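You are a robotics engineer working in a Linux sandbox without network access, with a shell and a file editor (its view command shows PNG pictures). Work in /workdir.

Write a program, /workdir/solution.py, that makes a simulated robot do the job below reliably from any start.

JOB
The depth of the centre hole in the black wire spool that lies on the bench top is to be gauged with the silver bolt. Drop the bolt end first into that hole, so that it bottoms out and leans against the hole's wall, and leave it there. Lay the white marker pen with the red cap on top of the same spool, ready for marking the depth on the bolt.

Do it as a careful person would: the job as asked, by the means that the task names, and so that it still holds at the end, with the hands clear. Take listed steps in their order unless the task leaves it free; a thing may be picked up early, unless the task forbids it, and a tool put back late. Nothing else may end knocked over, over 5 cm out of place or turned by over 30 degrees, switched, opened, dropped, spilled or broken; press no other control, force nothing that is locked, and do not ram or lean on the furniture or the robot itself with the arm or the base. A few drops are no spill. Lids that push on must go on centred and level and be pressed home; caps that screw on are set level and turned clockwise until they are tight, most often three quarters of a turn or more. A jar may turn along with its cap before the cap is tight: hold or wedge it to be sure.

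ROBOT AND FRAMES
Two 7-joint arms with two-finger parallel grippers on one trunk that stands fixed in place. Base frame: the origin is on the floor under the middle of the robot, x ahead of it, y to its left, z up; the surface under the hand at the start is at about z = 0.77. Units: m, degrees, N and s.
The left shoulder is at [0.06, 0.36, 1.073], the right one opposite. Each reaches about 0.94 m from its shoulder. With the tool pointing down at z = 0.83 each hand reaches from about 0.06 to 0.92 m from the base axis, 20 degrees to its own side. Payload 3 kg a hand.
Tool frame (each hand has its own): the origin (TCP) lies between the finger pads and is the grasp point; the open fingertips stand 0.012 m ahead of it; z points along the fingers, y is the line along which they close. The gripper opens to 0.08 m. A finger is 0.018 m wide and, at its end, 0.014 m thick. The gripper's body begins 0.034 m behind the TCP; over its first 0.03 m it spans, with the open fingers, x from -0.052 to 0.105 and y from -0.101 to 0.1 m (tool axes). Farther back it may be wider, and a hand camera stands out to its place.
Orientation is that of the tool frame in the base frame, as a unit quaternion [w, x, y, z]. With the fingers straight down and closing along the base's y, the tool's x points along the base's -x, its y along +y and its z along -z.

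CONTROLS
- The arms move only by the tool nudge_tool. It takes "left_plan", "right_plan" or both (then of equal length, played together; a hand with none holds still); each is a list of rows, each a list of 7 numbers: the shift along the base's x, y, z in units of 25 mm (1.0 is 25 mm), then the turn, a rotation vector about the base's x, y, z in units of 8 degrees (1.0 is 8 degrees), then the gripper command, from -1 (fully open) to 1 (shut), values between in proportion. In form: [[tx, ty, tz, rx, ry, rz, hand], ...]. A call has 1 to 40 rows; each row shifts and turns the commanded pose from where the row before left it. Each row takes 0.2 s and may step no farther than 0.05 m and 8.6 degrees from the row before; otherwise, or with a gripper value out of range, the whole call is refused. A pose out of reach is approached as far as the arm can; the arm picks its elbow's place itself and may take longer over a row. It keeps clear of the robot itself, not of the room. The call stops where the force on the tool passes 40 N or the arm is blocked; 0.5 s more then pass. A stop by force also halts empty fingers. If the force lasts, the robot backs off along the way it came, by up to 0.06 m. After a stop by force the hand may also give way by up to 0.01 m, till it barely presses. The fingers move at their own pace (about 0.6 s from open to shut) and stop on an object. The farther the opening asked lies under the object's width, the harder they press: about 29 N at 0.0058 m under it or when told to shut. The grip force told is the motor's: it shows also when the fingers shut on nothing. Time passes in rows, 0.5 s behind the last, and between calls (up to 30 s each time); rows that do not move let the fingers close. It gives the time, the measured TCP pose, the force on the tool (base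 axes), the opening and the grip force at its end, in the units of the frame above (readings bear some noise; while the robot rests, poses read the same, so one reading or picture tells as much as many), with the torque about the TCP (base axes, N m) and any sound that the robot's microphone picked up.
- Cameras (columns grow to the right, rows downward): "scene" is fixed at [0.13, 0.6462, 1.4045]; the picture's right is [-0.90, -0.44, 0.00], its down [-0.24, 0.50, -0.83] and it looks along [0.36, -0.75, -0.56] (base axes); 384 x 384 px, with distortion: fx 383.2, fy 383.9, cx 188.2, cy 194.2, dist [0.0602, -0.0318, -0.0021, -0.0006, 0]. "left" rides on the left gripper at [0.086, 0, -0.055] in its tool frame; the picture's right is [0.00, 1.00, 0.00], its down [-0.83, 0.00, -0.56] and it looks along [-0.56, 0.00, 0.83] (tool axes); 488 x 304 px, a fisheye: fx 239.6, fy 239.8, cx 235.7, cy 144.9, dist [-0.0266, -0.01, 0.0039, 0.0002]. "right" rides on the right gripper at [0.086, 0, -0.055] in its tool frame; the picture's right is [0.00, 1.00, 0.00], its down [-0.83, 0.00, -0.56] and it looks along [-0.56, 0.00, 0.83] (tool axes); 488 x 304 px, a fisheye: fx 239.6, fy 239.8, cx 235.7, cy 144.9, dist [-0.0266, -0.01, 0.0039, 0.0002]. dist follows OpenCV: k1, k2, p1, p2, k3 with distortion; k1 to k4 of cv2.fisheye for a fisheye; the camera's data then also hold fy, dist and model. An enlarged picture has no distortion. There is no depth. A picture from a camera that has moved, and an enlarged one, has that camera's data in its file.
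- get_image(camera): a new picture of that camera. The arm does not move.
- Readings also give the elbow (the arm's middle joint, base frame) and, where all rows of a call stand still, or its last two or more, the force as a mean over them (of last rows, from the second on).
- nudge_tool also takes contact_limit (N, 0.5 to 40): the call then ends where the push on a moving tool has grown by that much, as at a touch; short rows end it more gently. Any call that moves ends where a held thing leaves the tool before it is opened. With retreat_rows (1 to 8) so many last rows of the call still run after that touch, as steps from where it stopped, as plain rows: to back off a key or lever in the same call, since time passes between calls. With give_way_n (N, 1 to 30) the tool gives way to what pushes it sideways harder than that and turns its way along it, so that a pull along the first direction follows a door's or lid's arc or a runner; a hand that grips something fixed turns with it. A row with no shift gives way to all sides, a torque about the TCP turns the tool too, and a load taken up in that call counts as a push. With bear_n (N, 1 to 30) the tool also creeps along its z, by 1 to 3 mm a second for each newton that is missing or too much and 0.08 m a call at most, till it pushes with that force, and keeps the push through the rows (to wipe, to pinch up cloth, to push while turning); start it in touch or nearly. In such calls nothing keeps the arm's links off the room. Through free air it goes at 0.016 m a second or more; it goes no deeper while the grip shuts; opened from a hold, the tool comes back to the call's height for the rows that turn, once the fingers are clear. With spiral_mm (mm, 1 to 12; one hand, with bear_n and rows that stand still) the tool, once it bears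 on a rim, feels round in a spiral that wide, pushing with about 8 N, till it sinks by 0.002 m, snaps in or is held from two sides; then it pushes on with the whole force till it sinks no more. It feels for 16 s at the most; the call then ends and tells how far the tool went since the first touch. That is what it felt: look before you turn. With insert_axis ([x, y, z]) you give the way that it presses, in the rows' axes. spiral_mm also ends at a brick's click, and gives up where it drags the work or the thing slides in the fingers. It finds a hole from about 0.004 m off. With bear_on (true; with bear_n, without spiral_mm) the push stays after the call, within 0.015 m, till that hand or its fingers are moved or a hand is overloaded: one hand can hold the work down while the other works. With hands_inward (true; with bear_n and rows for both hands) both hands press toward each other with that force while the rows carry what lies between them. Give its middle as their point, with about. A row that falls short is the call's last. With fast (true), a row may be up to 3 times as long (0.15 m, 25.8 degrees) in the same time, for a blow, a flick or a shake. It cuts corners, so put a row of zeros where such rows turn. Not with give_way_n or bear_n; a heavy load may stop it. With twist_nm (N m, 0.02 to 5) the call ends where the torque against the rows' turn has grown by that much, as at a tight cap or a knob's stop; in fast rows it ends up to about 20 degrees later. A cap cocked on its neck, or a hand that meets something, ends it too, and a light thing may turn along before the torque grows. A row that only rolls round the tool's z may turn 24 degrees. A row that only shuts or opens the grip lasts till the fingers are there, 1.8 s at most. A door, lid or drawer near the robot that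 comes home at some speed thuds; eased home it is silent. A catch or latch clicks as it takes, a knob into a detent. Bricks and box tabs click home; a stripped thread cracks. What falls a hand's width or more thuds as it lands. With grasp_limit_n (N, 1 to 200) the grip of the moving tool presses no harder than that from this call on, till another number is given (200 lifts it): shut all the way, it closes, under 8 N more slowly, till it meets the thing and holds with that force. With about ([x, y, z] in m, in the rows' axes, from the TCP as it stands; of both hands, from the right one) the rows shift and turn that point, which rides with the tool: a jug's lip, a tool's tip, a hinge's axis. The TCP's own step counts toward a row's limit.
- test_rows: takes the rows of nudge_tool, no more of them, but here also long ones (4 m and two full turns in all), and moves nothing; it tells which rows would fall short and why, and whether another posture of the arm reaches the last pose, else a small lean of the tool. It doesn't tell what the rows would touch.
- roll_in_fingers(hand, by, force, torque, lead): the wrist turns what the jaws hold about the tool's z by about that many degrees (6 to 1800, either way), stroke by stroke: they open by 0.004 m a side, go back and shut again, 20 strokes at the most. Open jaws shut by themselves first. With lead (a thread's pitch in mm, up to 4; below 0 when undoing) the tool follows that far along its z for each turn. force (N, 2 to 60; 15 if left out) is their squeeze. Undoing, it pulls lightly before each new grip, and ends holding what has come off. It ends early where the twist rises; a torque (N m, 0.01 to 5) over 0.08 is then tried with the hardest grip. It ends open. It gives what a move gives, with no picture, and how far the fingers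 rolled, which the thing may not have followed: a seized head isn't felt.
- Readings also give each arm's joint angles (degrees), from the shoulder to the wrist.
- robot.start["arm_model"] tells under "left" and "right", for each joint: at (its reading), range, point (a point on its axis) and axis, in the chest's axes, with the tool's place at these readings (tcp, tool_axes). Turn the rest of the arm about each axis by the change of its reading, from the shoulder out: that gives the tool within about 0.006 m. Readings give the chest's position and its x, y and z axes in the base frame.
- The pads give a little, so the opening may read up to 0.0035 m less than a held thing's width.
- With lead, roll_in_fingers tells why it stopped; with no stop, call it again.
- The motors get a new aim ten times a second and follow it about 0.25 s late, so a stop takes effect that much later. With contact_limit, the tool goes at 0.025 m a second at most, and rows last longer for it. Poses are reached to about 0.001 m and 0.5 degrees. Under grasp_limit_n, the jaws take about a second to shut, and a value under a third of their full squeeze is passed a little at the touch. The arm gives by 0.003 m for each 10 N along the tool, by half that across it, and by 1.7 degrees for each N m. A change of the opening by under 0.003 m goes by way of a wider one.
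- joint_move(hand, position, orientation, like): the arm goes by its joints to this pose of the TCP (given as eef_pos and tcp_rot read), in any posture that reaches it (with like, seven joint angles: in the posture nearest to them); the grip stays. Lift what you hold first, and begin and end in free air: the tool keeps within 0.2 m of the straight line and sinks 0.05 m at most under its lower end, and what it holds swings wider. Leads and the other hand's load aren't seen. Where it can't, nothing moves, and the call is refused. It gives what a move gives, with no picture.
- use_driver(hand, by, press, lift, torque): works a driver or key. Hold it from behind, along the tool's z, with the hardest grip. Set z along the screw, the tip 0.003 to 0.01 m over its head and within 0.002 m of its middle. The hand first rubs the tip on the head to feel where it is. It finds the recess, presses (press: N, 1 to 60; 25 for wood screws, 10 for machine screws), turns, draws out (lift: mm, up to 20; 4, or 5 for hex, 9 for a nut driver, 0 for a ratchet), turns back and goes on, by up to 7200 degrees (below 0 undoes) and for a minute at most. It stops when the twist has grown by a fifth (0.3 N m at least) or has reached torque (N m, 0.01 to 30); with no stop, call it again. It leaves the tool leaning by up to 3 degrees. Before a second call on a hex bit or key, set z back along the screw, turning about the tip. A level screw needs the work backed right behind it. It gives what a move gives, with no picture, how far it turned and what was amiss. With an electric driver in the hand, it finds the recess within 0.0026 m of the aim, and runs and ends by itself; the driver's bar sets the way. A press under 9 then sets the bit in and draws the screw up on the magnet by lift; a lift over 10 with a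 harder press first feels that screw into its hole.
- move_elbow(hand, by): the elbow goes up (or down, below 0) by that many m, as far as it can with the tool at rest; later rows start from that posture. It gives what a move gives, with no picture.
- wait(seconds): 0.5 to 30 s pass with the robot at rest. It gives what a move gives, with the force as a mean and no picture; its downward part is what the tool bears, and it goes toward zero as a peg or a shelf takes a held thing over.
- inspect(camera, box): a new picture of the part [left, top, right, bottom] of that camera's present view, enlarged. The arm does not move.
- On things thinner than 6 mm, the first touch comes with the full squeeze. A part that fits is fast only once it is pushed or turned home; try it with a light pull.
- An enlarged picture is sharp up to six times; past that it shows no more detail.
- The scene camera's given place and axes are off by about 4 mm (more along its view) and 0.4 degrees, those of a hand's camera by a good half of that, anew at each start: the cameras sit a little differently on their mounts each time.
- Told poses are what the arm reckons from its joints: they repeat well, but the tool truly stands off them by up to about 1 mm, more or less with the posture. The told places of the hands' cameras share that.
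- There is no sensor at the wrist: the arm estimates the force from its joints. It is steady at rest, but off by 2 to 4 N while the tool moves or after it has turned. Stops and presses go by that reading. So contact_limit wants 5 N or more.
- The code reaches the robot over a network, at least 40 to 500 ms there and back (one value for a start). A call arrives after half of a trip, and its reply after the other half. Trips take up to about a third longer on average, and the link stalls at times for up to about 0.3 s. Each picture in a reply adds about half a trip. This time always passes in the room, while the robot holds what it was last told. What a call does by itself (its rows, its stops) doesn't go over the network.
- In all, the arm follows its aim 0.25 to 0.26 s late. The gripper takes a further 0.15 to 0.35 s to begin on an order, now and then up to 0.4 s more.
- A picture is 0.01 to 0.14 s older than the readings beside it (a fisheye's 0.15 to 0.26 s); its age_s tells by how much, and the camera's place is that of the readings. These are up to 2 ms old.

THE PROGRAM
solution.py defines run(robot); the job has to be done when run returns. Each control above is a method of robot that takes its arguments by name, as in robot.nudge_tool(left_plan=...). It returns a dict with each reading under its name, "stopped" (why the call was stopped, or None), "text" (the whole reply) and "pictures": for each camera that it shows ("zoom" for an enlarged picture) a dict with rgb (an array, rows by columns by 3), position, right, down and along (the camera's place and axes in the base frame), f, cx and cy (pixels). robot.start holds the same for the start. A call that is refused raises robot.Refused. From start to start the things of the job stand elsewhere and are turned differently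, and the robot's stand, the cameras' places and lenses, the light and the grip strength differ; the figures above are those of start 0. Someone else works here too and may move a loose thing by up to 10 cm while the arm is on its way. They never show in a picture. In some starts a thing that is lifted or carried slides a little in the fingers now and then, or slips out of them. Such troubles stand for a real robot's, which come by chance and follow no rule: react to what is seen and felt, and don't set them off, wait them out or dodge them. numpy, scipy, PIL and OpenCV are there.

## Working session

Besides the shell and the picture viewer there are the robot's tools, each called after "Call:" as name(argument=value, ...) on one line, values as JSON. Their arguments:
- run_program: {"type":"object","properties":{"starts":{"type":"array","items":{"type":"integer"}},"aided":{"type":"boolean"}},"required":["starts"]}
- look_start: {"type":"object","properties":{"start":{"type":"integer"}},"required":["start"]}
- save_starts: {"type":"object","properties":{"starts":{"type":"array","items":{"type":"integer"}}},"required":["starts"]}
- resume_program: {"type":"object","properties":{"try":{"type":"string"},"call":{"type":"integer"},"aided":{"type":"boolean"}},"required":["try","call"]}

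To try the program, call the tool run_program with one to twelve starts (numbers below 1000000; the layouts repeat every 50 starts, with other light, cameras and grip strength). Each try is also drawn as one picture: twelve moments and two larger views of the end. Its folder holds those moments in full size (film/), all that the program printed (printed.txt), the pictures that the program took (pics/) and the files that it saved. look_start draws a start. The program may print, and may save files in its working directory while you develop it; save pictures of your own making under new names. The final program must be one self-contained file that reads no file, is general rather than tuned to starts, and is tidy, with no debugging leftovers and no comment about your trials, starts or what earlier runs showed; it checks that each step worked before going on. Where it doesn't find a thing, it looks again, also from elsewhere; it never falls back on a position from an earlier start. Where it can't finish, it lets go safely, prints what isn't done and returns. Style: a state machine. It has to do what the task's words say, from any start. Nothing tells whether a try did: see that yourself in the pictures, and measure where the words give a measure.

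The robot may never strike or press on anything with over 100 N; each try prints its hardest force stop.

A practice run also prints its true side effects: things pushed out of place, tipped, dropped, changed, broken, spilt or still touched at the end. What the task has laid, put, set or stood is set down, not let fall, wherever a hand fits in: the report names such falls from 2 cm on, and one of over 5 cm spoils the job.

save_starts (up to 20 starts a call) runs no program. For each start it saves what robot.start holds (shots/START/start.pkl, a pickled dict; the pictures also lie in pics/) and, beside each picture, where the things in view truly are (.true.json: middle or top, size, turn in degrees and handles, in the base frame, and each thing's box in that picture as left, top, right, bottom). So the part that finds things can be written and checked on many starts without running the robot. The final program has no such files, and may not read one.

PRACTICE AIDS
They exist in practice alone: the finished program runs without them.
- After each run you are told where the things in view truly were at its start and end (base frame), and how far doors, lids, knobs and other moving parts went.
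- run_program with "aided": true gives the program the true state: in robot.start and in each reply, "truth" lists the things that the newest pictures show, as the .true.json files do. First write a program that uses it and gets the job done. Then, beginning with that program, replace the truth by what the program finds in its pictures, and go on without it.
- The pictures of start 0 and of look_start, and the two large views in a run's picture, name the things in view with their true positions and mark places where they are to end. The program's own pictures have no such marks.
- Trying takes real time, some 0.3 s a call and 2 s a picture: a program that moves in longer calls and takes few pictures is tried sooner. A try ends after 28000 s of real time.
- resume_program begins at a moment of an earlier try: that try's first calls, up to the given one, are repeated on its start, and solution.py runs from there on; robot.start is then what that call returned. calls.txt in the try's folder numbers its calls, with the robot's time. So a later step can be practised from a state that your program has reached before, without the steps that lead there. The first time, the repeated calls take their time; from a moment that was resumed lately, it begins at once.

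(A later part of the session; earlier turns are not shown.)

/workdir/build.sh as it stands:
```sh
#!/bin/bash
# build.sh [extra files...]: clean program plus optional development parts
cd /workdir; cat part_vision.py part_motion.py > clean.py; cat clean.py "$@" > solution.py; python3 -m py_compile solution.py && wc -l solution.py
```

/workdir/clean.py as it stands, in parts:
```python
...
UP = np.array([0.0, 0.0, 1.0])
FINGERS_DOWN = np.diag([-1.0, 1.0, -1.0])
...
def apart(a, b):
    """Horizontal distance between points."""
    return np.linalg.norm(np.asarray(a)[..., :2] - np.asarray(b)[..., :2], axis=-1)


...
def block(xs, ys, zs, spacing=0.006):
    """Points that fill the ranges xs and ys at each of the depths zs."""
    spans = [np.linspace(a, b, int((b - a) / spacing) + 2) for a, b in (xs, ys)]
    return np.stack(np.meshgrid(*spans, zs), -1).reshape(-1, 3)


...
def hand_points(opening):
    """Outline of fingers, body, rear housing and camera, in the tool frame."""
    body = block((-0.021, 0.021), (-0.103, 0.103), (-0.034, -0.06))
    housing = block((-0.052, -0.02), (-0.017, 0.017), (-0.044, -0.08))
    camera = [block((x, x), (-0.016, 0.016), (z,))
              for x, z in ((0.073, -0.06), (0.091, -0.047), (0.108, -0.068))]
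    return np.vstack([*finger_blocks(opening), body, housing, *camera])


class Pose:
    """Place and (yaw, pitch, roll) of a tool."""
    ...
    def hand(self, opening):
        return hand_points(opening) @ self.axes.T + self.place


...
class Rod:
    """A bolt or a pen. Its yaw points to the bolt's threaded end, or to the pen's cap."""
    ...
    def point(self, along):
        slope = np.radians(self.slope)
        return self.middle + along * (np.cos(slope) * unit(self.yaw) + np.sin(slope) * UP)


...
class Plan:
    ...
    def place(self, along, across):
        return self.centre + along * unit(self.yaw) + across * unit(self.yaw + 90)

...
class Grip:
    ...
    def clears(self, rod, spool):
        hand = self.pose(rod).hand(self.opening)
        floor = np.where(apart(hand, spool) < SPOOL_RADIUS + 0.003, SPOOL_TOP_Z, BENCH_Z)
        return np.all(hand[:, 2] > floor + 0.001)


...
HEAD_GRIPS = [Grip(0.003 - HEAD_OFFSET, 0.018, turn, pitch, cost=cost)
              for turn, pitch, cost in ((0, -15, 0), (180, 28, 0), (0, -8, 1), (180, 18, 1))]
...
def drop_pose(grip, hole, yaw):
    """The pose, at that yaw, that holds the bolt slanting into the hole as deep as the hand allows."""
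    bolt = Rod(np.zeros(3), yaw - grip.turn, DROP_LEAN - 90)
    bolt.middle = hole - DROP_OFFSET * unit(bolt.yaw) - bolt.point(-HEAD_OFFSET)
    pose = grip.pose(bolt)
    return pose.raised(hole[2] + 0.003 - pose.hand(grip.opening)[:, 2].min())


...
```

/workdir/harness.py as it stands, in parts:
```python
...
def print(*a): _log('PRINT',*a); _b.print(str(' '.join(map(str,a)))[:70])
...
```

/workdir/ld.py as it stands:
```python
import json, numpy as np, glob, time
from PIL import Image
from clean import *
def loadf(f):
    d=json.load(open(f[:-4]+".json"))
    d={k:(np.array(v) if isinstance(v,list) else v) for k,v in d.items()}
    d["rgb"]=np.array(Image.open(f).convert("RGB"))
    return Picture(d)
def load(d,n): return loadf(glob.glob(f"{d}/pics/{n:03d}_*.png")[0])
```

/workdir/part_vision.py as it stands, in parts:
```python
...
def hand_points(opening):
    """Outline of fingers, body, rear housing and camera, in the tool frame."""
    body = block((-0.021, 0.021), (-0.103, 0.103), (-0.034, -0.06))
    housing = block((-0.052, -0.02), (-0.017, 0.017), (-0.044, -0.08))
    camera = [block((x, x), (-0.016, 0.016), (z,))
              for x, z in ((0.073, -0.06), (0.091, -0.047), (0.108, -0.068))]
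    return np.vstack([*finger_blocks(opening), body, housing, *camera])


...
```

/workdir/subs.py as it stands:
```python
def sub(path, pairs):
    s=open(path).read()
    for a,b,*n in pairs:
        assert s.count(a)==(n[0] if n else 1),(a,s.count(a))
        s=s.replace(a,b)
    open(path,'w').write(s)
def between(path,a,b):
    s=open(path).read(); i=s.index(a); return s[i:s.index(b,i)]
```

View /workdir/o2.png

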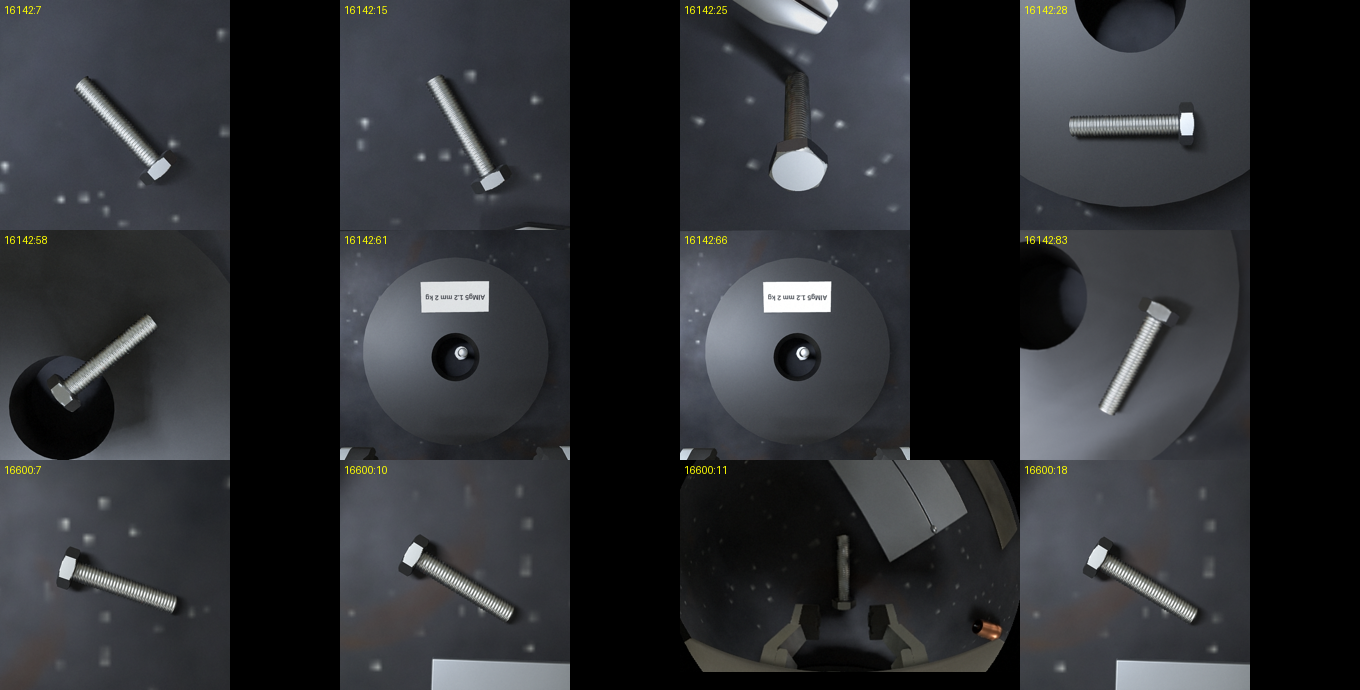

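```bash
cd /workdir && python3 - <<'E'
from ld import *
F=sorted(glob.glob('runs/035_start16600/pics/*.png'))[3:]
p=loadf(F[10]); print(p.tcp.round(4))
turn=Rotation.from_matrix(p.tool_axes)*Rotation.from_matrix(FINGERS_DOWN); y,r,pi=turn.as_euler('ZXY',degrees=True); print(y,pi,r)
S=np.array([.48,.05,.825])
for dz in (0,.004,.008,.012):
    P=Pose(p.tcp-(.03-dz)*UP,(y,pi,r)); H=P.hand(.032); d=apart(H,S)-.1; z=H[:,2]-.825
    c=np.where((d>0)&(z>0),np.hypot(d,z),np.maximum(d,z)); i=c.argmin(); print(dz,round(c[i]*1e3,1),hand_points(.032)[i].round(3))
E
sed -n 28,38p runs/035_start16600/calls.txt; ls runs/035_start16600/film
```

```text
[0.5782 0.1924 0.816 ]
-122.06451417985663 27.76790714973971 -0.2243818053653434
0 6.4 [-0.052 -0.006 -0.044]
0.004 6.4 [-0.052 -0.006 -0.044]
0.008 6.4 [-0.052 -0.006 -0.044]
0.012 6.4 [-0.052 -0.006 -0.044]
28 55.9 s test_rows
29 58.5 s nudge_tool
30 58.7 s inspect
31 59.5 s test_rows
32 65.3 s nudge_tool
33 68.7 s nudge_tool
34 68.9 s get_image
35 74.8 s nudge_tool
36 76.2 s nudge_tool
37 77.9 s nudge_tool
38 78.1 s test_rows
00_0s.png
01_19s.png
02_43s.png
03_60s.png
04_84s.png
05_100s.png
06_130s.png
07_159s.png
08_193s.png
09_231s.png
10_292s.png
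11_336s.png
```

```bash
cd /workdir && cp clean.py clean_v4.py && cp part_vision.py part_vision_v4.py && cp part_motion.py part_motion_v4.py && python3 - <<'E'
from subs import *
sub('part_vision.py',[("housing = block((-0.052, -0.02), (-0.017, 0.017), (-0.044, -0.08))","housing = block((-0.052, -0.02), (-0.017, 0.017), np.linspace(-0.044, -0.08, 10))")])
E
./build.sh; cat > t25.py <<'E'
import numpy as np, clean_v4 as A, clean as B, time
from collections import Counter
from multiprocessing import Pool
S=np.array([.5,0,.825])
def one(k):
    rng=np.random.default_rng(k); pen=k%3==0; L=.135 if pen else .057
    while True:
        mid=np.array([.5,rng.uniform(.105,.22),.779]); yaw=rng.uniform(0,360); r=A.Rod(mid,yaw)
        if min(A.apart(r.point(s),S) for s in np.linspace(-L/2,L/2,15))>.108: break
    out=[]
    for M in(A,B):
        G=M.PEN_GRIPS if pen else M.HEAD_GRIPS+M.SPARE_GRIPS+M.CORNER_GRIPS
        g=next((g for g in sorted(G,key=lambda g:g.cost) if g.clears(M.Rod(mid,yaw),S)),None)
        out.append('none' if g is None else 'pen' if pen else 'head' if g in M.HEAD_GRIPS else 'spare' if g in M.SPARE_GRIPS else 'corner')
    return (pen,*out)
if __name__=='__main__':
    with Pool(4) as p: print(Counter(p.map(one,range(3000))))
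    for M in (A,B):
        t=time.time(); [M.HEAD_GRIPS[0].clears(M.Rod(np.array([.5,.2,.779]),0),S) for _ in range(300)]; print((time.time()-t)/300*1e3,'ms')
        print([M.drop_pose(g,S,0).place.round(4) for g in M.HEAD_GRIPS])
E
python3 t25.py
```

```text
1110 solution.py
Counter({(False, 'spare', 'spare'): 1007, (True, 'pen', 'pen'): 982, (False, 'head', 'head'): 950, (False, 'corner', 'corner'): 24, (True, 'none', 'none'): 18, (False, 'head', 'spare'): 13, (False, 'none', 'none'): 6})
0.7857553164164225 ms
[array([0.4984, 0.    , 0.8454]), array([0.5015, 0.    , 0.854 ]), array([0.498 , 0.    , 0.8533]), array([0.5015, 0.    , 0.8712])]
0.8235565821329752 ms
[array([0.4984, 0.    , 0.8454]), array([0.5015, 0.    , 0.854 ]), array([0.498 , 0.    , 0.8533]), array([0.5015, 0.    , 0.8712])]
```

```bash
cd /workdir && python3 - <<'E'
from subs import *
sub('part_vision.py',[("body = block((-0.021, 0.021), (-0.103, 0.103), (-0.034, -0.06))","body = block((-0.021, 0.021), (-0.103, 0.103), np.linspace(-0.034, -0.08, 10))")])
E
./build.sh; python3 t25.py
```

```text
1110 solution.py
Counter({(False, 'spare', 'spare'): 1007, (True, 'pen', 'pen'): 982, (False, 'head', 'head'): 944, (False, 'corner', 'corner'): 24, (False, 'head', 'spare'): 19, (True, 'none', 'none'): 18, (False, 'none', 'none'): 6})
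1.0326886177062988 ms
[array([0.4984, 0.    , 0.8454]), array([0.5015, 0.    , 0.854 ]), array([0.498 , 0.    , 0.8533]), array([0.5015, 0.    , 0.8712])]
1.2700533866882324 ms
[array([0.4984, 0.    , 0.8454]), array([0.5015, 0.    , 0.854 ]), array([0.498 , 0.    , 0.8533]), array([0.5015, 0.    , 0.8712])]
```

```bash
cd /workdir && ./build.sh && cmp solution.py clean.py && cp clean.py clean_v5.py && cp part_vision.py part_vision_v5.py && cp part_motion.py part_motion_v5.py && md5sum solution.py
```

```text
1110 solution.py
de83da8dcca86533e9c23c22e63bde72  solution.py
```

Call:
run_program(starts=[18000,18106,18207,18308,18409,18510,18611,18712,18813,18914])

```text
start 18000: the program ran to its end; ended at 285 s after 127 calls; force stops 0; side effects: none; picture: runs/036_start18000/film.png
truly, at the start (base frame, m): bolt middle [0.548, 0.254, 0.779], turned 70.0 degrees; welding wire spool middle [0.48, 0.05, 0.797], turned -90.0 degrees; marker pen middle [0.42, -0.208, 0.779], turned 17.0 degrees; abrasive sponge middle [0.615, -0.22, 0.786]; torch trigger middle [0.707, -0.133, 0.788], slid to -0.0 (shut 0.0, open 0.005); welding torch middle [0.711, -0.101, 0.788], turned -145.0 degrees; aluminium test plate middle [0.68, 0.275, 0.773], turned -92.0 degrees; pliers middle [0.622, 0.51, 0.778], turned -94.0 degrees; wire brush middle [0.725, 0.5, 0.79], turned -86.0 degrees
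truly, at the end (base frame, m): bolt middle [0.483, 0.045, 0.799], turned 119.0 degrees; welding wire spool middle [0.48, 0.05, 0.797], turned -90.0 degrees; marker pen middle [0.469, 0.09, 0.834], turned 15.0 degrees; pliers middle [0.622, 0.51, 0.778], turned -94.0 degrees
truly, parts that move: torch trigger slides from 0 (shut) to 5 (open) mm: -0 at the start, -0 to -0 on the way, -0 at the end; front push clamp lever turns from 0 (shut) to 72 (open) degrees: -0 at the start, -0 to -0 on the way, -0 at the end; front push clamp link turns from 0 (shut) to 36 (open) degrees: -0 at the start, -0 to -0 on the way, -0 at the end; arc switch turns from 0 (shut) to 60 (open) degrees: 0 at the start, 0 to 0 on the way, 0 at the end
lay_pen: the held thing slipped out
Done: the bolt leans in the hole and the pen lies on the spool.

start 18106: the program ran to its end; ended at 193 s after 97 calls; force stops 0; side effects: none; picture: runs/036_start18106/film.png
truly, at the start (base frame, m): bolt middle [0.585, 0.097, 0.779], turned -67.0 degrees; welding wire spool middle [0.404, -0.011, 0.797], turned 102.0 degrees; marker pen middle [0.393, -0.207, 0.779], turned 10.0 degrees; aluminium test plate middle [0.68, 0.225, 0.773], turned -92.0 degrees; abrasive sponge middle [0.615, -0.27, 0.786]; wire brush middle [0.725, 0.45, 0.79], turned -86.0 degrees; front push clamp lever middle [0.927, 0.093, 0.969], turned to -0.0 degrees (shut 0.0, open 72.0); rusty steel flat bar middle [0.8, 0.315, 0.772], turned -90.0 degrees; pliers middle [0.622, 0.459, 0.778], turned -94.0 degrees; torch trigger middle [0.707, -0.183, 0.788], slid to -0.0 (shut 0.0, open 0.005); front push clamp link middle [0.939, 0.093, 0.938], turned to -0.0 degrees (shut 0.0, open 36.0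); gas nozzle middle [0.7, 0.012, 0.788], turned -145.0 degrees; welding torch middle [0.711, -0.151, 0.788], turned -145.0 degrees
truly, at the end (base frame, m): bolt middle [0.399, -0.013, 0.799], turned 32.0 degrees; welding wire spool middle [0.404, -0.011, 0.797], turned 102.0 degrees; marker pen middle [0.426, -0.049, 0.834], turned 30.0 degrees; pliers middle [0.622, 0.459, 0.778], turned -94.0 degrees; abrasive sponge middle [0.615, -0.27, 0.786]; arc switch middle [0.688, 0.635, 0.832], turned to 0.0 degrees (shut 0.0, open 60.0)
truly, parts that move: front push clamp lever turns from 0 (shut) to 72 (open) degrees: -0 at the start, -0 to -0 on the way, -0 at the end; torch trigger slides from 0 (shut) to 5 (open) mm: -0 at the start, -0 to -0 on the way, -0 at the end; front push clamp link turns from 0 (shut) to 36 (open) degrees: -0 at the start, -0 to -0 on the way, -0 at the end; front push clamp plunger slides from 0 (shut) to 35 (open) mm: 0.7 at the start, 0.7 to 0.7 on the way, 0.7 at the end; arc switch turns from 0 (shut) to 60 (open) degrees: 0 at the start, 0 to 0 on the way, 0 at the end
Done: the bolt leans in the hole and the pen lies on the spool.

start 18207: the program ran to its end; ended at 320 s after 155 calls; force stops 0; side effects: none; picture: runs/036_start18207/film.png
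truly, at the start (base frame, m): bolt middle [0.58, 0.248, 0.779], turned 122.0 degrees; welding wire spool middle [0.41, 0.032, 0.797], turned 86.0 degrees; marker pen middle [0.428, -0.269, 0.779], turned -26.0 degrees; wire brush middle [0.725, 0.45, 0.79], turned -86.0 degrees; aluminium test plate middle [0.68, 0.225, 0.773], turned -92.0 degrees; abrasive sponge middle [0.615, -0.27, 0.786]; pliers middle [0.622, 0.459, 0.778], turned -94.0 degrees; rusty steel flat bar middle [0.8, 0.315, 0.772], turned -90.0 degrees; torch trigger middle [0.707, -0.183, 0.788], slid to -0.0 (shut 0.0, open 0.005); welding torch middle [0.711, -0.151, 0.788], turned -145.0 degrees; front push clamp lever middle [0.927, 0.093, 0.969], turned to -0.0 degrees (shut 0.0, open 72.0); arc switch middle [0.688, 0.635, 0.832], turned to 0.0 degrees (shut 0.0, open 60.0); front push clamp link middle [0.939, 0.093, 0.938], turned to -0.0 degrees (shut 0.0, open 36.0); gas nozzle middle [0.7, 0.012, 0.788], turned -145.0 degrees
truly, at the end (base frame, m): bolt middle [0.406, 0.026, 0.799], turned 50.0 degrees; welding wire spool middle [0.41, 0.032, 0.797], turned 86.0 degrees; marker pen middle [0.409, 0.073, 0.834], turned 0.0 degrees; pliers middle [0.622, 0.459, 0.778], turned -94.0 degrees; abrasive sponge middle [0.615, -0.27, 0.786]; arc switch middle [0.688, 0.635, 0.832], turned to 0.0 degrees (shut 0.0, open 60.0)
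truly, parts that move: torch trigger slides from 0 (shut) to 5 (open) mm: -0 at the start, -0 to -0 on the way, -0 at the end; front push clamp lever turns from 0 (shut) to 72 (open) degrees: -0 at the start, -0 to -0 on the way, -0 at the end; arc switch turns from 0 (shut) to 60 (open) degrees: 0 at the start, 0 to 0 on the way, 0 at the end; front push clamp link turns from 0 (shut) to 36 (open) degrees: -0 at the start, -0 to -0 on the way, -0 at the end; work lamp switch turns from 0 (shut) to 60 (open) degrees: 60 at the start, 60 to 60 on the way, 60 at the end
The bolt has moved.
drop_bolt: the held thing slipped out
Done: the bolt leans in the hole and the pen lies on the spool.

start 18308: the program ran to its end; ended at 231 s after 97 calls; force stops 0; side effects: none; picture: runs/036_start18308/film.png
truly, at the start (base frame, m): bolt middle [0.477, 0.295, 0.779], turned -90.0 degrees; welding wire spool middle [0.53, 0.0, 0.797], turned -90.0 degrees; marker pen middle [0.509, -0.19, 0.779], turned -143.0 degrees; aluminium test plate middle [0.73, 0.225, 0.773], turned -92.0 degrees; wire brush middle [0.775, 0.45, 0.79], turned -86.0 degrees; pliers middle [0.672, 0.459, 0.778], turned -94.0 degrees; abrasive sponge middle [0.665, -0.27, 0.786]; rusty steel flat bar middle [0.85, 0.315, 0.772], turned -90.0 degrees; torch trigger middle [0.757, -0.183, 0.788], slid to -0.0 (shut 0.0, open 0.005); welding torch middle [0.761, -0.151, 0.788], turned -145.0 degrees; arc switch middle [0.738, 0.635, 0.832], turned to 0.0 degrees (shut 0.0, open 60.0); front push clamp lever middle [0.977, 0.093, 0.969], turned to -0.0 degrees (shut 0.0, open 72.0); gas nozzle middle [0.75, 0.012, 0.788], turned -145.0 degrees
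truly, at the end (base frame, m): bolt middle [0.527, -0.002, 0.799], turned 43.0 degrees; welding wire spool middle [0.53, 0.0, 0.797], turned -90.0 degrees; marker pen middle [0.561, -0.03, 0.834], turned -135.0 degrees; pliers middle [0.672, 0.459, 0.778], turned -94.0 degrees
truly, parts that move: torch trigger slides from 0 (shut) to 5 (open) mm: -0 at the start, -0 to -0 on the way, -0 at the end; arc switch turns from 0 (shut) to 60 (open) degrees: 0 at the start, 0 to 0 on the way, 0 at the end; front push clamp lever turns from 0 (shut) to 72 (open) degrees: -0 at the start, -0 to -0 on the way, -0 at the end
Done: the bolt leans in the hole and the pen lies on the spool.

start 18409: the program ran to its end; ended at 206 s after 97 calls; force stops 0; side effects: none; picture: runs/036_start18409/film.png
truly, at the start (base frame, m): bolt middle [0.589, 0.243, 0.779], turned 0.0 degrees; welding wire spool middle [0.45, 0.045, 0.797], turned -2.0 degrees; marker pen middle [0.521, -0.206, 0.779], turned 126.0 degrees; aluminium test plate middle [0.73, 0.225, 0.773], turned -92.0 degrees; wire brush middle [0.775, 0.45, 0.79], turned -86.0 degrees; pliers middle [0.672, 0.46, 0.778], turned -94.0 degrees; rusty steel flat bar middle [0.85, 0.315, 0.772], turned -90.0 degrees; abrasive sponge middle [0.665, -0.27, 0.786]; torch trigger middle [0.757, -0.183, 0.788], slid to -0.0 (shut 0.0, open 0.005); front push clamp lever middle [0.977, 0.093, 0.969], turned to -0.0 degrees (shut 0.0, open 72.0); gas nozzle middle [0.75, 0.012, 0.788], turned -145.0 degrees; welding torch middle [0.761, -0.151, 0.788], turned -145.0 degrees; front push clamp link middle [0.989, 0.093, 0.938], turned to -0.0 degrees (shut 0.0, open 36.0); arc switch middle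 [0.738, 0.635, 0.832], turned to 0.0 degrees (shut 0.0, open 60.0)
truly, at the end (base frame, m): bolt middle [0.443, 0.044, 0.799], turned 39.0 degrees; welding wire spool middle [0.45, 0.045, 0.797], turned -2.0 degrees; marker pen middle [0.489, 0.064, 0.834], turned 120.0 degrees; pliers middle [0.672, 0.46, 0.778], turned -94.0 degrees
truly, parts that move: torch trigger slides from 0 (shut) to 5 (open) mm: -0 at the start, -0 to -0 on the way, -0 at the end; front push clamp lever turns from 0 (shut) to 72 (open) degrees: -0 at the start, -0 to -0 on the way, -0 at the end; front push clamp link turns from 0 (shut) to 36 (open) degrees: -0 at the start, -0 to -0 on the way, -0 at the end; arc switch turns from 0 (shut) to 60 (open) degrees: 0 at the start, 0 to 0 on the way, 0 at the end
Done: the bolt leans in the hole and the pen lies on the spool.

start 18510: the program ran to its end; ended at 244 s after 124 calls; force stops 0; side effects: none; picture: runs/036_start18510/film.png
truly, at the start (base frame, m): bolt middle [0.472, 0.368, 0.779], turned 27.0 degrees; welding wire spool middle [0.504, 0.034, 0.797], turned -86.0 degrees; marker pen middle [0.472, -0.232, 0.779], turned 173.0 degrees; pliers middle [0.722, 0.409, 0.778], turned -94.0 degrees; abrasive sponge middle [0.715, -0.32, 0.786]; aluminium test plate middle [0.78, 0.175, 0.773], turned -92.0 degrees; torch trigger middle [0.807, -0.233, 0.788], slid to -0.0 (shut 0.0, open 0.005); gas nozzle middle [0.8, -0.038, 0.788], turned -145.0 degrees; welding torch middle [0.811, -0.201, 0.788], turned -145.0 degrees; wire brush middle [0.825, 0.4, 0.79], turned -86.0 degrees
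truly, at the end (base frame, m): bolt middle [0.5, 0.029, 0.799], turned 49.0 degrees; welding wire spool middle [0.504, 0.034, 0.797], turned -86.0 degrees; marker pen middle [0.534, 0.007, 0.834], turned -135.0 degrees
truly, parts that move: torch trigger slides from 0 (shut) to 5 (open) mm: -0 at the start, -0 to -0 on the way, -0 at the end; arc switch turns from 0 (shut) to 60 (open) degrees: 0 at the start, 0 to 0 on the way, 0 at the end; work lamp switch turns from 0 (shut) to 60 (open) degrees: 60 at the start, 60 to 60 on the way, 60 at the end
drop_bolt: the held thing slipped out
Done: the bolt leans in the hole and the pen lies on the spool.

start 18611: the program ran to its end; ended at 220 s after 108 calls; force stops 0; side effects: none; picture: runs/036_start18611/film.png
truly, at the start (base frame, m): bolt middle [0.453, 0.286, 0.779], turned -93.0 degrees; welding wire spool middle [0.417, -0.001, 0.797], turned -3.0 degrees; marker pen middle [0.416, -0.258, 0.779], turned 159.0 degrees; abrasive sponge middle [0.615, -0.27, 0.786]; torch trigger middle [0.707, -0.183, 0.788], slid to -0.0 (shut 0.0, open 0.005); welding torch middle [0.711, -0.151, 0.788], turned -145.0 degrees; wire brush middle [0.725, 0.45, 0.79], turned -86.0 degrees; aluminium test plate middle [0.68, 0.225, 0.773], turned -92.0 degrees; pliers middle [0.622, 0.46, 0.778], turned -94.0 degrees; rusty steel flat bar middle [0.8, 0.315, 0.772], turned -90.0 degrees; gas nozzle middle [0.7, 0.012, 0.788], turned -145.0 degrees; front push clamp lever middle [0.927, 0.093, 0.969], turned to -0.0 degrees (shut 0.0, open 72.0); front push clamp link middle [0.939, 0.093, 0.938], turned to -0.0 degrees (shut 0.0, open 36.0); arc switch middle [0.688, 0.635, 0.832], turned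 to 0.0 degrees (shut 0.0, open 60.0)
truly, at the end (base frame, m): bolt middle [0.418, -0.007, 0.799], turned 69.0 degrees; welding wire spool middle [0.417, -0.001, 0.797], turned -3.0 degrees; marker pen middle [0.43, 0.04, 0.834], turned 165.0 degrees; pliers middle [0.622, 0.46, 0.778], turned -94.0 degrees; abrasive sponge middle [0.615, -0.27, 0.786]
truly, parts that move: torch trigger slides from 0 (shut) to 5 (open) mm: -0 at the start, -0 to -0 on the way, -0 at the end; front push clamp lever turns from 0 (shut) to 72 (open) degrees: -0 at the start, -0 to -0 on the way, -0 at the end; front push clamp link turns from 0 (shut) to 36 (open) degrees: -0 at the start, -0 to -0 on the way, -0 at the end; arc switch turns from 0 (shut) to 60 (open) degrees: 0 at the start, 0 to 0 on the way, 0 at the end
The bolt has moved.
Done: the bolt leans in the hole and the pen lies on the spool.

start 18712: the program ran to its end; ended at 299 s after 144 calls; force stops 0; side effects: none; picture: runs/036_start18712/film.png
truly, at the start (base frame, m): bolt middle [0.443, 0.234, 0.779], turned -145.0 degrees; welding wire spool middle [0.53, 0.05, 0.797], turned -90.0 degrees; marker pen middle [0.401, -0.174, 0.779], turned 67.0 degrees; aluminium test plate middle [0.73, 0.275, 0.773], turned -92.0 degrees; abrasive sponge middle [0.665, -0.22, 0.786]; pliers middle [0.672, 0.509, 0.778], turned -94.0 degrees; torch trigger middle [0.757, -0.133, 0.788], slid to -0.0 (shut 0.0, open 0.005); welding torch middle [0.761, -0.101, 0.788], turned -145.0 degrees; wire brush middle [0.775, 0.5, 0.79], turned -86.0 degrees
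truly, at the end (base frame, m): bolt middle [0.53, 0.059, 0.799], turned -63.0 degrees; welding wire spool middle [0.53, 0.05, 0.797], turned -90.0 degrees; marker pen middle [0.567, 0.027, 0.834], turned 60.0 degrees; pliers middle [0.672, 0.509, 0.778], turned -94.0 degrees
truly, parts that move: torch trigger slides from 0 (shut) to 5 (open) mm: -0 at the start, -0 to -0 on the way, -0 at the end; front push clamp lever turns from 0 (shut) to 72 (open) degrees: -0 at the start, -0 to -0 on the way, -0 at the end; front push clamp link turns from 0 (shut) to 36 (open) degrees: -0 at the start, -0 to -0 on the way, -0 at the end
drop_bolt: the held thing slipped out
Done: the bolt leans in the hole and the pen lies on the spool.

start 18813: the program ran to its end; ended at 194 s after 97 calls; force stops 0; side effects: none; picture: runs/036_start18813/film.png
truly, at the start (base frame, m): bolt middle [0.453, 0.265, 0.779], turned -60.0 degrees; welding wire spool middle [0.458, 0.09, 0.797], turned 0.0 degrees; marker pen middle [0.493, -0.112, 0.779], turned -171.0 degrees; abrasive sponge middle [0.665, -0.22, 0.786]; torch trigger middle [0.757, -0.133, 0.788], slid to -0.0 (shut 0.0, open 0.005); welding torch middle [0.761, -0.101, 0.788], turned -145.0 degrees; gas nozzle middle [0.75, 0.062, 0.788], turned -145.0 degrees; aluminium test plate middle [0.73, 0.275, 0.773], turned -92.0 degrees
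truly, at the end (base frame, m): bolt middle [0.456, 0.085, 0.799], turned 50.0 degrees; welding wire spool middle [0.458, 0.09, 0.797], turned 0.0 degrees; marker pen middle [0.495, 0.071, 0.834], turned -120.0 degrees; pliers middle [0.672, 0.509, 0.778], turned -94.0 degrees
truly, parts that move: torch trigger slides from 0 (shut) to 5 (open) mm: -0 at the start, -0 to -0 on the way, -0 at the end
Done: the bolt leans in the hole and the pen lies on the spool.

start 18914: the program ran to its end; ended at 290 s after 124 calls; force stops 0; side effects: none; picture: runs/036_start18914/film.png
truly, at the start (base frame, m): bolt middle [0.523, 0.202, 0.779], turned 17.0 degrees; welding wire spool middle [0.48, -0.05, 0.797], turned -90.0 degrees; marker pen middle [0.435, -0.34, 0.779], turned -8.0 degrees; aluminium test plate middle [0.68, 0.175, 0.773], turned -92.0 degrees; abrasive sponge middle [0.615, -0.32, 0.786]; wire brush middle [0.725, 0.4, 0.79], turned -86.0 degrees; front push clamp lever middle [0.927, 0.043, 0.969], turned to -0.0 degrees (shut 0.0, open 72.0); rusty steel flat bar middle [0.8, 0.265, 0.772], turned -90.0 degrees; front push clamp link middle [0.939, 0.043, 0.938], turned to -0.0 degrees (shut 0.0, open 36.0); pliers middle [0.622, 0.41, 0.778], turned -94.0 degrees; gas nozzle middle [0.7, -0.038, 0.788], turned -145.0 degrees; torch trigger middle [0.707, -0.233, 0.788], slid to -0.0 (shut 0.0, open 0.005); welding torch middle [0.711, -0.201, 0.788], turned -145.0 degrees
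truly, at the end (base frame, m): bolt middle [0.483, -0.057, 0.799], turned 137.0 degrees; welding wire spool middle [0.48, -0.05, 0.797], turned -90.0 degrees; marker pen middle [0.479, -0.008, 0.834], turned 0.0 degrees; pliers middle [0.622, 0.41, 0.778], turned -94.0 degrees; abrasive sponge middle [0.615, -0.32, 0.786]; arc switch middle [0.688, 0.585, 0.832], turned to 0.0 degrees (shut 0.0, open 60.0)
truly, parts that move: front push clamp lever turns from 0 (shut) to 72 (open) degrees: -0 at the start, -0 to -0 on the way, -0 at the end; front push clamp link turns from 0 (shut) to 36 (open) degrees: -0 at the start, -0 to -0 on the way, -0 at the end; torch trigger slides from 0 (shut) to 5 (open) mm: -0 at the start, -0 to -0 on the way, -0 at the end; arc switch turns from 0 (shut) to 60 (open) degrees: 0 at the start, 0 to 0 on the way, 0 at the end
drop_bolt: the held thing slipped out
Done: the bolt leans in the hole and the pen lies on the spool.
```

Call:
run_program(starts=[19015,19116,19217,19318,19419,19520,19621,19722,19823,19924])

```text
start 19015: the program ran to its end; ended at 317 s after 127 calls; force stops 0; side effects: none; picture: runs/037_start19015/film.png
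truly, at the start (base frame, m): bolt middle [0.625, 0.233, 0.779], turned 139.0 degrees; welding wire spool middle [0.58, 0.05, 0.797], turned -90.0 degrees; marker pen middle [0.587, -0.19, 0.779], turned 98.0 degrees; abrasive sponge middle [0.715, -0.22, 0.786]; aluminium test plate middle [0.78, 0.275, 0.773], turned -92.0 degrees; torch trigger middle [0.807, -0.133, 0.788], slid to -0.0 (shut 0.0, open 0.005); welding torch middle [0.811, -0.101, 0.788], turned -145.0 degrees; gas nozzle middle [0.8, 0.062, 0.788], turned -145.0 degrees
truly, at the end (base frame, m): bolt middle [0.585, 0.046, 0.799], turned 123.0 degrees; welding wire spool middle [0.58, 0.05, 0.797], turned -90.0 degrees; marker pen middle [0.538, 0.049, 0.834], turned 90.0 degrees
truly, parts that move: torch trigger slides from 0 (shut) to 5 (open) mm: -0 at the start, -0 to -0 on the way, -0 at the end; front push clamp lever turns from 0 (shut) to 72 (open) degrees: -0 at the start, -0 to -0 on the way, -0 at the end; arc switch turns from 0 (shut) to 60 (open) degrees: 0 at the start, 0 to 0 on the way, 0 at the end
The bolt has moved.
Done: the bolt leans in the hole and the pen lies on the spool.

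start 19116: the program ran to its end; ended at 211 s after 97 calls; force stops 0; side effects: none; picture: runs/037_start19116/film.png
truly, at the start (base frame, m): bolt middle [0.508, 0.115, 0.779], turned 142.0 degrees; welding wire spool middle [0.509, -0.128, 0.797], turned 87.0 degrees; marker pen middle [0.521, -0.33, 0.779], turned -160.0 degrees; aluminium test plate middle [0.78, 0.175, 0.773], turned -92.0 degrees; gas nozzle middle [0.8, -0.038, 0.788], turned -145.0 degrees; abrasive sponge middle [0.715, -0.32, 0.786]; pliers middle [0.722, 0.409, 0.778], turned -94.0 degrees; wire brush middle [0.825, 0.4, 0.79], turned -86.0 degrees; rusty steel flat bar middle [0.9, 0.265, 0.772], turned -90.0 degrees
truly, at the end (base frame, m): bolt middle [0.502, -0.126, 0.799], turned 10.0 degrees; welding wire spool middle [0.509, -0.128, 0.797], turned 87.0 degrees; marker pen middle [0.521, -0.167, 0.834], turned -165.0 degrees
truly, parts that move: torch trigger slides from 0 (shut) to 5 (open) mm: -0 at the start, -0 to -0 on the way, -0 at the end
Done: the bolt leans in the hole and the pen lies on the spool.

start 19217: the program ran to its end; ended at 209 s after 106 calls; force stops 0; side effects: none; picture: runs/037_start19217/film.png
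truly, at the start (base frame, m): bolt middle [0.47, 0.413, 0.779], turned -55.0 degrees; welding wire spool middle [0.489, 0.169, 0.797], turned 9.0 degrees; marker pen middle [0.425, -0.082, 0.779], turned -39.0 degrees; pliers middle [0.672, 0.46, 0.778], turned -94.0 degrees; gas nozzle middle [0.75, 0.012, 0.788], turned -145.0 degrees; arc switch middle [0.738, 0.635, 0.832], turned to 0.0 degrees (shut 0.0, open 60.0); wire brush middle [0.775, 0.45, 0.79], turned -86.0 degrees; torch trigger middle [0.757, -0.183, 0.788], slid to -0.0 (shut 0.0, open 0.005); front push clamp lever middle [0.977, 0.093, 0.969], turned to -0.0 degrees (shut 0.0, open 72.0); work lamp switch middle [0.738, 0.725, 0.832], turned to 60.0 degrees (shut 0.0, open 60.0); aluminium test plate middle [0.73, 0.225, 0.773], turned -92.0 degrees; welding torch middle [0.761, -0.151, 0.788], turned -145.0 degrees; abrasive sponge middle [0.665, -0.27, 0.786]; front push clamp link middle [0.989, 0.093, 0.938], turned to -0.0 degrees (shut 0.0, open 36.0)
truly, at the end (base frame, m): bolt middle [0.491, 0.164, 0.799], turned 95.0 degrees; welding wire spool middle [0.489, 0.169, 0.797], turned 9.0 degrees; marker pen middle [0.444, 0.169, 0.834], turned -90.0 degrees; pliers middle [0.672, 0.46, 0.778], turned -94.0 degrees
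truly, parts that move: arc switch turns from 0 (shut) to 60 (open) degrees: 0 at the start, 0 to 0 on the way, 0 at the end; torch trigger slides from 0 (shut) to 5 (open) mm: -0 at the start, -0 to -0 on the way, -0 at the end; front push clamp lever turns from 0 (shut) to 72 (open) degrees: -0 at the start, -0 to -0 on the way, -0 at the end; work lamp switch turns from 0 (shut) to 60 (open) degrees: 60 at the start, 60 to 60 on the way, 60 at the end; front push clamp link turns from 0 (shut) to 36 (open) degrees: -0 at the start, -0 to -0 on the way, -0 at the end
Done: the bolt leans in the hole and the pen lies on the spool.

start 19318: the program ran to its end; ended at 416 s after 195 calls; force stops 0; side effects: none; picture: runs/037_start19318/film.png
truly, at the start (base frame, m): bolt middle [0.549, 0.157, 0.779], turned 18.0 degrees; welding wire spool middle [0.48, -0.05, 0.797], turned -90.0 degrees; marker pen middle [0.363, -0.303, 0.779], turned -76.0 degrees; abrasive sponge middle [0.615, -0.32, 0.786]; aluminium test plate middle [0.68, 0.175, 0.773], turned -92.0 degrees; torch trigger middle [0.707, -0.233, 0.788], slid to -0.0 (shut 0.0, open 0.005); gas nozzle middle [0.7, -0.038, 0.788], turned -145.0 degrees; welding torch middle [0.711, -0.201, 0.788], turned -145.0 degrees; front push clamp lever middle [0.927, 0.043, 0.969], turned to -0.0 degrees (shut 0.0, open 72.0)
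truly, at the end (base frame, m): bolt middle [0.472, -0.055, 0.798], turned 31.0 degrees; welding wire spool middle [0.48, -0.05, 0.797], turned -90.0 degrees; marker pen middle [0.524, -0.049, 0.833], turned -90.0 degrees; pliers middle [0.622, 0.41, 0.778], turned -94.0 degrees; abrasive sponge middle [0.615, -0.32, 0.786]; arc switch middle [0.688, 0.585, 0.832], turned to 0.0 degrees (shut 0.0, open 60.0)
truly, parts that move: torch trigger slides from 0 (shut) to 5 (open) mm: -0 at the start, -0 to -0 on the way, -0 at the end; front push clamp lever turns from 0 (shut) to 72 (open) degrees: -0 at the start, -0 to -0 on the way, -0 at the end; front push clamp link turns from 0 (shut) to 36 (open) degrees: -0 at the start, -0 to -0 on the way, -0 at the end; arc switch turns from 0 (shut) to 60 (open) degrees: 0 at the start, 0 to 0 on the way, 0 at the end
The bolt has moved.
drop_bolt: the held thing slipped out
lay_pen: the held thing slipped out
lay_pen: the held thing slipped out
Done: the bolt leans in the hole and the pen lies on the spool.

start 19419: the program ran to its end; ended at 381 s after 182 calls; force stops 0; side effects: none; picture: runs/037_start19419/film.png
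truly, at the start (base frame, m): bolt middle [0.486, 0.299, 0.779], turned 151.0 degrees; welding wire spool middle [0.48, 0.05, 0.797], turned -90.0 degrees; marker pen middle [0.416, -0.252, 0.779], turned 174.0 degrees; abrasive sponge middle [0.615, -0.22, 0.786]; torch trigger middle [0.707, -0.133, 0.788], slid to -0.0 (shut 0.0, open 0.005); welding torch middle [0.711, -0.101, 0.788], turned -145.0 degrees; aluminium test plate middle [0.68, 0.275, 0.773], turned -92.0 degrees; front push clamp lever middle [0.927, 0.143, 0.969], turned to -0.0 degrees (shut 0.0, open 72.0); front push clamp link middle [0.939, 0.143, 0.938], turned to -0.0 degrees (shut 0.0, open 36.0); wire brush middle [0.725, 0.5, 0.79], turned -86.0 degrees; gas nozzle middle [0.7, 0.062, 0.788], turned -145.0 degrees; rusty steel flat bar middle [0.8, 0.365, 0.772], turned -90.0 degrees; pliers middle [0.622, 0.509, 0.778], turned -94.0 degrees
truly, at the end (base frame, m): bolt middle [0.475, 0.043, 0.799], turned 85.0 degrees; welding wire spool middle [0.48, 0.05, 0.797], turned -90.0 degrees; marker pen middle [0.482, 0.092, 0.834], turned 180.0 degrees; pliers middle [0.622, 0.509, 0.778], turned -94.0 degrees
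truly, parts that move: torch trigger slides from 0 (shut) to 5 (open) mm: -0 at the start, -0 to -0 on the way, -0 at the end; front push clamp lever turns from 0 (shut) to 72 (open) degrees: -0 at the start, -0 to -0 on the way, -0 at the end; front push clamp link turns from 0 (shut) to 36 (open) degrees: -0 at the start, -0 to -0 on the way, -0 at the end; arc switch turns from 0 (shut) to 60 (open) degrees: 0 at the start, 0 to 0 on the way, 0 at the end
drop_bolt: the held thing slipped out
drop_bolt: the held thing slipped out
lay_pen: the held thing slipped out
Done: the bolt leans in the hole and the pen lies on the spool.

start 19520: the program ran to its end; ended at 353 s after 164 calls; force stops 0; side effects: none; picture: runs/037_start19520/film.png
truly, at the start (base frame, m): bolt middle [0.576, 0.261, 0.779], turned -77.0 degrees; welding wire spool middle [0.404, -0.015, 0.797], turned -9.0 degrees; marker pen middle [0.426, -0.326, 0.779], turned 18.0 degrees; abrasive sponge middle [0.615, -0.32, 0.786]; torch trigger middle [0.707, -0.233, 0.788], slid to -0.0 (shut 0.0, open 0.005); welding torch middle [0.711, -0.201, 0.788], turned -145.0 degrees; gas nozzle middle [0.7, -0.038, 0.788], turned -145.0 degrees; aluminium test plate middle [0.68, 0.175, 0.773], turned -92.0 degrees; wire brush middle [0.725, 0.4, 0.79], turned -86.0 degrees; front push clamp lever middle [0.927, 0.043, 0.969], turned to -0.0 degrees (shut 0.0, open 72.0); rusty steel flat bar middle [0.8, 0.265, 0.772], turned -90.0 degrees; pliers middle [0.622, 0.409, 0.778], turned -94.0 degrees; front push clamp link middle [0.939, 0.043, 0.938], turned to -0.0 degrees (shut 0.0, open 36.0)
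truly, at the end (base frame, m): bolt middle [0.406, -0.006, 0.799], turned -83.0 degrees; welding wire spool middle [0.404, -0.015, 0.797], turned -9.0 degrees; marker pen middle [0.415, -0.057, 0.834], turned 15.0 degrees; pliers middle [0.622, 0.409, 0.778], turned -94.0 degrees; abrasive sponge middle [0.615, -0.32, 0.786]; arc switch middle [0.688, 0.585, 0.832], turned to 0.0 degrees (shut 0.0, open 60.0)
truly, parts that move: torch trigger slides from 0 (shut) to 5 (open) mm: -0 at the start, -0 to -0 on the way, -0 at the end; front push clamp lever turns from 0 (shut) to 72 (open) degrees: -0 at the start, -0 to -0 on the way, -0 at the end; front push clamp link turns from 0 (shut) to 36 (open) degrees: -0 at the start, -0 to -0 on the way, -0 at the end; arc switch turns from 0 (shut) to 60 (open) degrees: 0 at the start, 0 to 0 on the way, 0 at the end; work lamp switch turns from 0 (shut) to 60 (open) degrees: 60 at the start, 60 to 60 on the way, 60 at the end
drop_bolt: the held thing slipped out
lay_pen: the held thing slipped out
Done: the bolt leans in the hole and the pen lies on the spool.

start 19621: the program ran to its end; ended at 253 s after 125 calls; force stops 0; side effects: none; picture: runs/037_start19621/film.png
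truly, at the start (base frame, m): bolt middle [0.738, 0.062, 0.779], turned 144.0 degrees; welding wire spool middle [0.487, 0.153, 0.797], turned -13.0 degrees; marker pen middle [0.415, -0.301, 0.779], turned 99.0 degrees; abrasive sponge middle [0.665, -0.32, 0.786]; torch trigger middle [0.757, -0.233, 0.788], slid to -0.0 (shut 0.0, open 0.005); welding torch middle [0.761, -0.201, 0.788], turned -145.0 degrees; aluminium test plate middle [0.73, 0.175, 0.773], turned -92.0 degrees; gas nozzle middle [0.75, -0.038, 0.788], turned -145.0 degrees; pliers middle [0.672, 0.409, 0.778], turned -94.0 degrees; wire brush middle [0.775, 0.4, 0.79], turned -86.0 degrees
truly, at the end (base frame, m): bolt middle [0.486, 0.16, 0.799], turned -60.0 degrees; welding wire spool middle [0.487, 0.153, 0.797], turned -13.0 degrees; marker pen middle [0.452, 0.131, 0.834], turned 120.0 degrees; pliers middle [0.672, 0.409, 0.778], turned -94.0 degrees; abrasive sponge middle [0.665, -0.32, 0.786]
truly, parts that move: torch trigger slides from 0 (shut) to 5 (open) mm: -0 at the start, -0 to -0 on the way, -0 at the end; front push clamp lever turns from 0 (shut) to 72 (open) degrees: -0 at the start, -0 to -0 on the way, -0 at the end; front push clamp plunger slides from 0 (shut) to 35 (open) mm: 0.7 at the start, 0.7 to 0.7 on the way, 0.7 at the end; arc switch turns from 0 (shut) to 60 (open) degrees: 0 at the start, 0 to 0 on the way, 0 at the end; front push clamp link turns from 0 (shut) to 36 (open) degrees: -0 at the start, -0 to -0 on the way, -0 at the end
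free_bolt: the held thing slipped out
Done: the bolt leans in the hole and the pen lies on the spool.

start 19722: the program ran to its end; ended at 268 s after 108 calls; force stops 0; side effects: none; picture: runs/037_start19722/film.png
truly, at the start (base frame, m): bolt middle [0.519, 0.286, 0.779], turned 131.0 degrees; welding wire spool middle [0.58, -0.05, 0.797], turned -90.0 degrees; marker pen middle [0.553, -0.235, 0.779], turned -78.0 degrees; abrasive sponge middle [0.715, -0.32, 0.786]; torch trigger middle [0.807, -0.233, 0.788], slid to -0.0 (shut 0.0, open 0.005); aluminium test plate middle [0.78, 0.175, 0.773], turned -92.0 degrees; welding torch middle [0.811, -0.201, 0.788], turned -145.0 degrees; pliers middle [0.722, 0.409, 0.778], turned -94.0 degrees; wire brush middle [0.825, 0.4, 0.79], turned -86.0 degrees; gas nozzle middle [0.8, -0.038, 0.788], turned -145.0 degrees
truly, at the end (base frame, m): bolt middle [0.578, -0.056, 0.799], turned 74.0 degrees; welding wire spool middle [0.58, -0.05, 0.797], turned -90.0 degrees; marker pen middle [0.623, -0.047, 0.834], turned -90.0 degrees
truly, parts that move: torch trigger slides from 0 (shut) to 5 (open) mm: -0 at the start, -0 to -0 on the way, -0 at the end; front push clamp lever turns from 0 (shut) to 72 (open) degrees: -0 at the start, -0 to -0 on the way, -0 at the end; front push clamp link turns from 0 (shut) to 36 (open) degrees: -0 at the start, -0 to -0 on the way, -0 at the end; arc switch turns from 0 (shut) to 60 (open) degrees: 0 at the start, 0 to 0 on the way, 0 at the end; work lamp switch turns from 0 (shut) to 60 (open) degrees: 60 at the start, 60 to 60 on the way, 60 at the end
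The bolt has moved.
Done: the bolt leans in the hole and the pen lies on the spool.

start 19823: the program ran to its end; ended at 198 s after 97 calls; force stops 0; side effects: none; picture: runs/037_start19823/film.png
truly, at the start (base frame, m): bolt middle [0.518, 0.352, 0.779], turned 161.0 degrees; welding wire spool middle [0.58, 0.0, 0.797], turned -90.0 degrees; marker pen middle [0.593, -0.241, 0.779], turned 92.0 degrees; pliers middle [0.722, 0.46, 0.778], turned -94.0 degrees; wire brush middle [0.825, 0.45, 0.79], turned -86.0 degrees; aluminium test plate middle [0.78, 0.225, 0.773], turned -92.0 degrees; abrasive sponge middle [0.715, -0.27, 0.786]; arc switch middle [0.788, 0.635, 0.832], turned to 0.0 degrees (shut 0.0, open 60.0); rusty steel flat bar middle [0.9, 0.315, 0.772], turned -90.0 degrees; torch trigger middle [0.807, -0.183, 0.788], slid to -0.0 (shut 0.0, open 0.005)
truly, at the end (base frame, m): bolt middle [0.584, -0.005, 0.799], turned 118.0 degrees; welding wire spool middle [0.58, 0.0, 0.797], turned -90.0 degrees; marker pen middle [0.538, -0.002, 0.834], turned 90.0 degrees
truly, parts that move: arc switch turns from 0 (shut) to 60 (open) degrees: 0 at the start, 0 to 0 on the way, 0 at the end; torch trigger slides from 0 (shut) to 5 (open) mm: -0 at the start, -0 to -0 on the way, -0 at the end; front push clamp lever turns from 0 (shut) to 72 (open) degrees: -0 at the start, -0 to -0 on the way, -0 at the end; front push clamp link turns from 0 (shut) to 36 (open) degrees: -0 at the start, -0 to -0 on the way, -0 at the end; work lamp switch turns from 0 (shut) to 60 (open) degrees: 60 at the start, 60 to 60 on the way, 60 at the end
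Done: the bolt leans in the hole and the pen lies on the spool.

start 19924: the program ran to its end; ended at 225 s after 108 calls; force stops 0; side effects: none; picture: runs/037_start19924/film.png
truly, at the start (base frame, m): bolt middle [0.461, 0.27, 0.779], turned -70.0 degrees; welding wire spool middle [0.458, 0.103, 0.797], turned 80.0 degrees; marker pen middle [0.416, -0.21, 0.779], turned -70.0 degrees; abrasive sponge middle [0.665, -0.27, 0.786]; torch trigger middle [0.757, -0.183, 0.788], slid to -0.0 (shut 0.0, open 0.005); welding torch middle [0.761, -0.151, 0.788], turned -145.0 degrees; pliers middle [0.672, 0.459, 0.778], turned -94.0 degrees; gas nozzle middle [0.75, 0.012, 0.788], turned -145.0 degrees; wire brush middle [0.775, 0.45, 0.79], turned -86.0 degrees; aluminium test plate middle [0.73, 0.225, 0.773], turned -92.0 degrees
truly, at the end (base frame, m): bolt middle [0.457, 0.099, 0.799], turned 77.0 degrees; welding wire spool middle [0.458, 0.103, 0.797], turned 80.0 degrees; marker pen middle [0.497, 0.115, 0.834], turned -74.0 degrees; pliers middle [0.672, 0.459, 0.778], turned -94.0 degrees
truly, parts that move: torch trigger slides from 0 (shut) to 5 (open) mm: -0 at the start, -0 to -0 on the way, -0 at the end; arc switch turns from 0 (shut) to 60 (open) degrees: 0 at the start, 0 to 0 on the way, 0 at the end; work lamp switch turns from 0 (shut) to 60 (open) degrees: 60 at the start, 60 to 60 on the way, 60 at the end
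The bolt has moved.
Done: the bolt leans in the hole and the pen lies on the spool.
```

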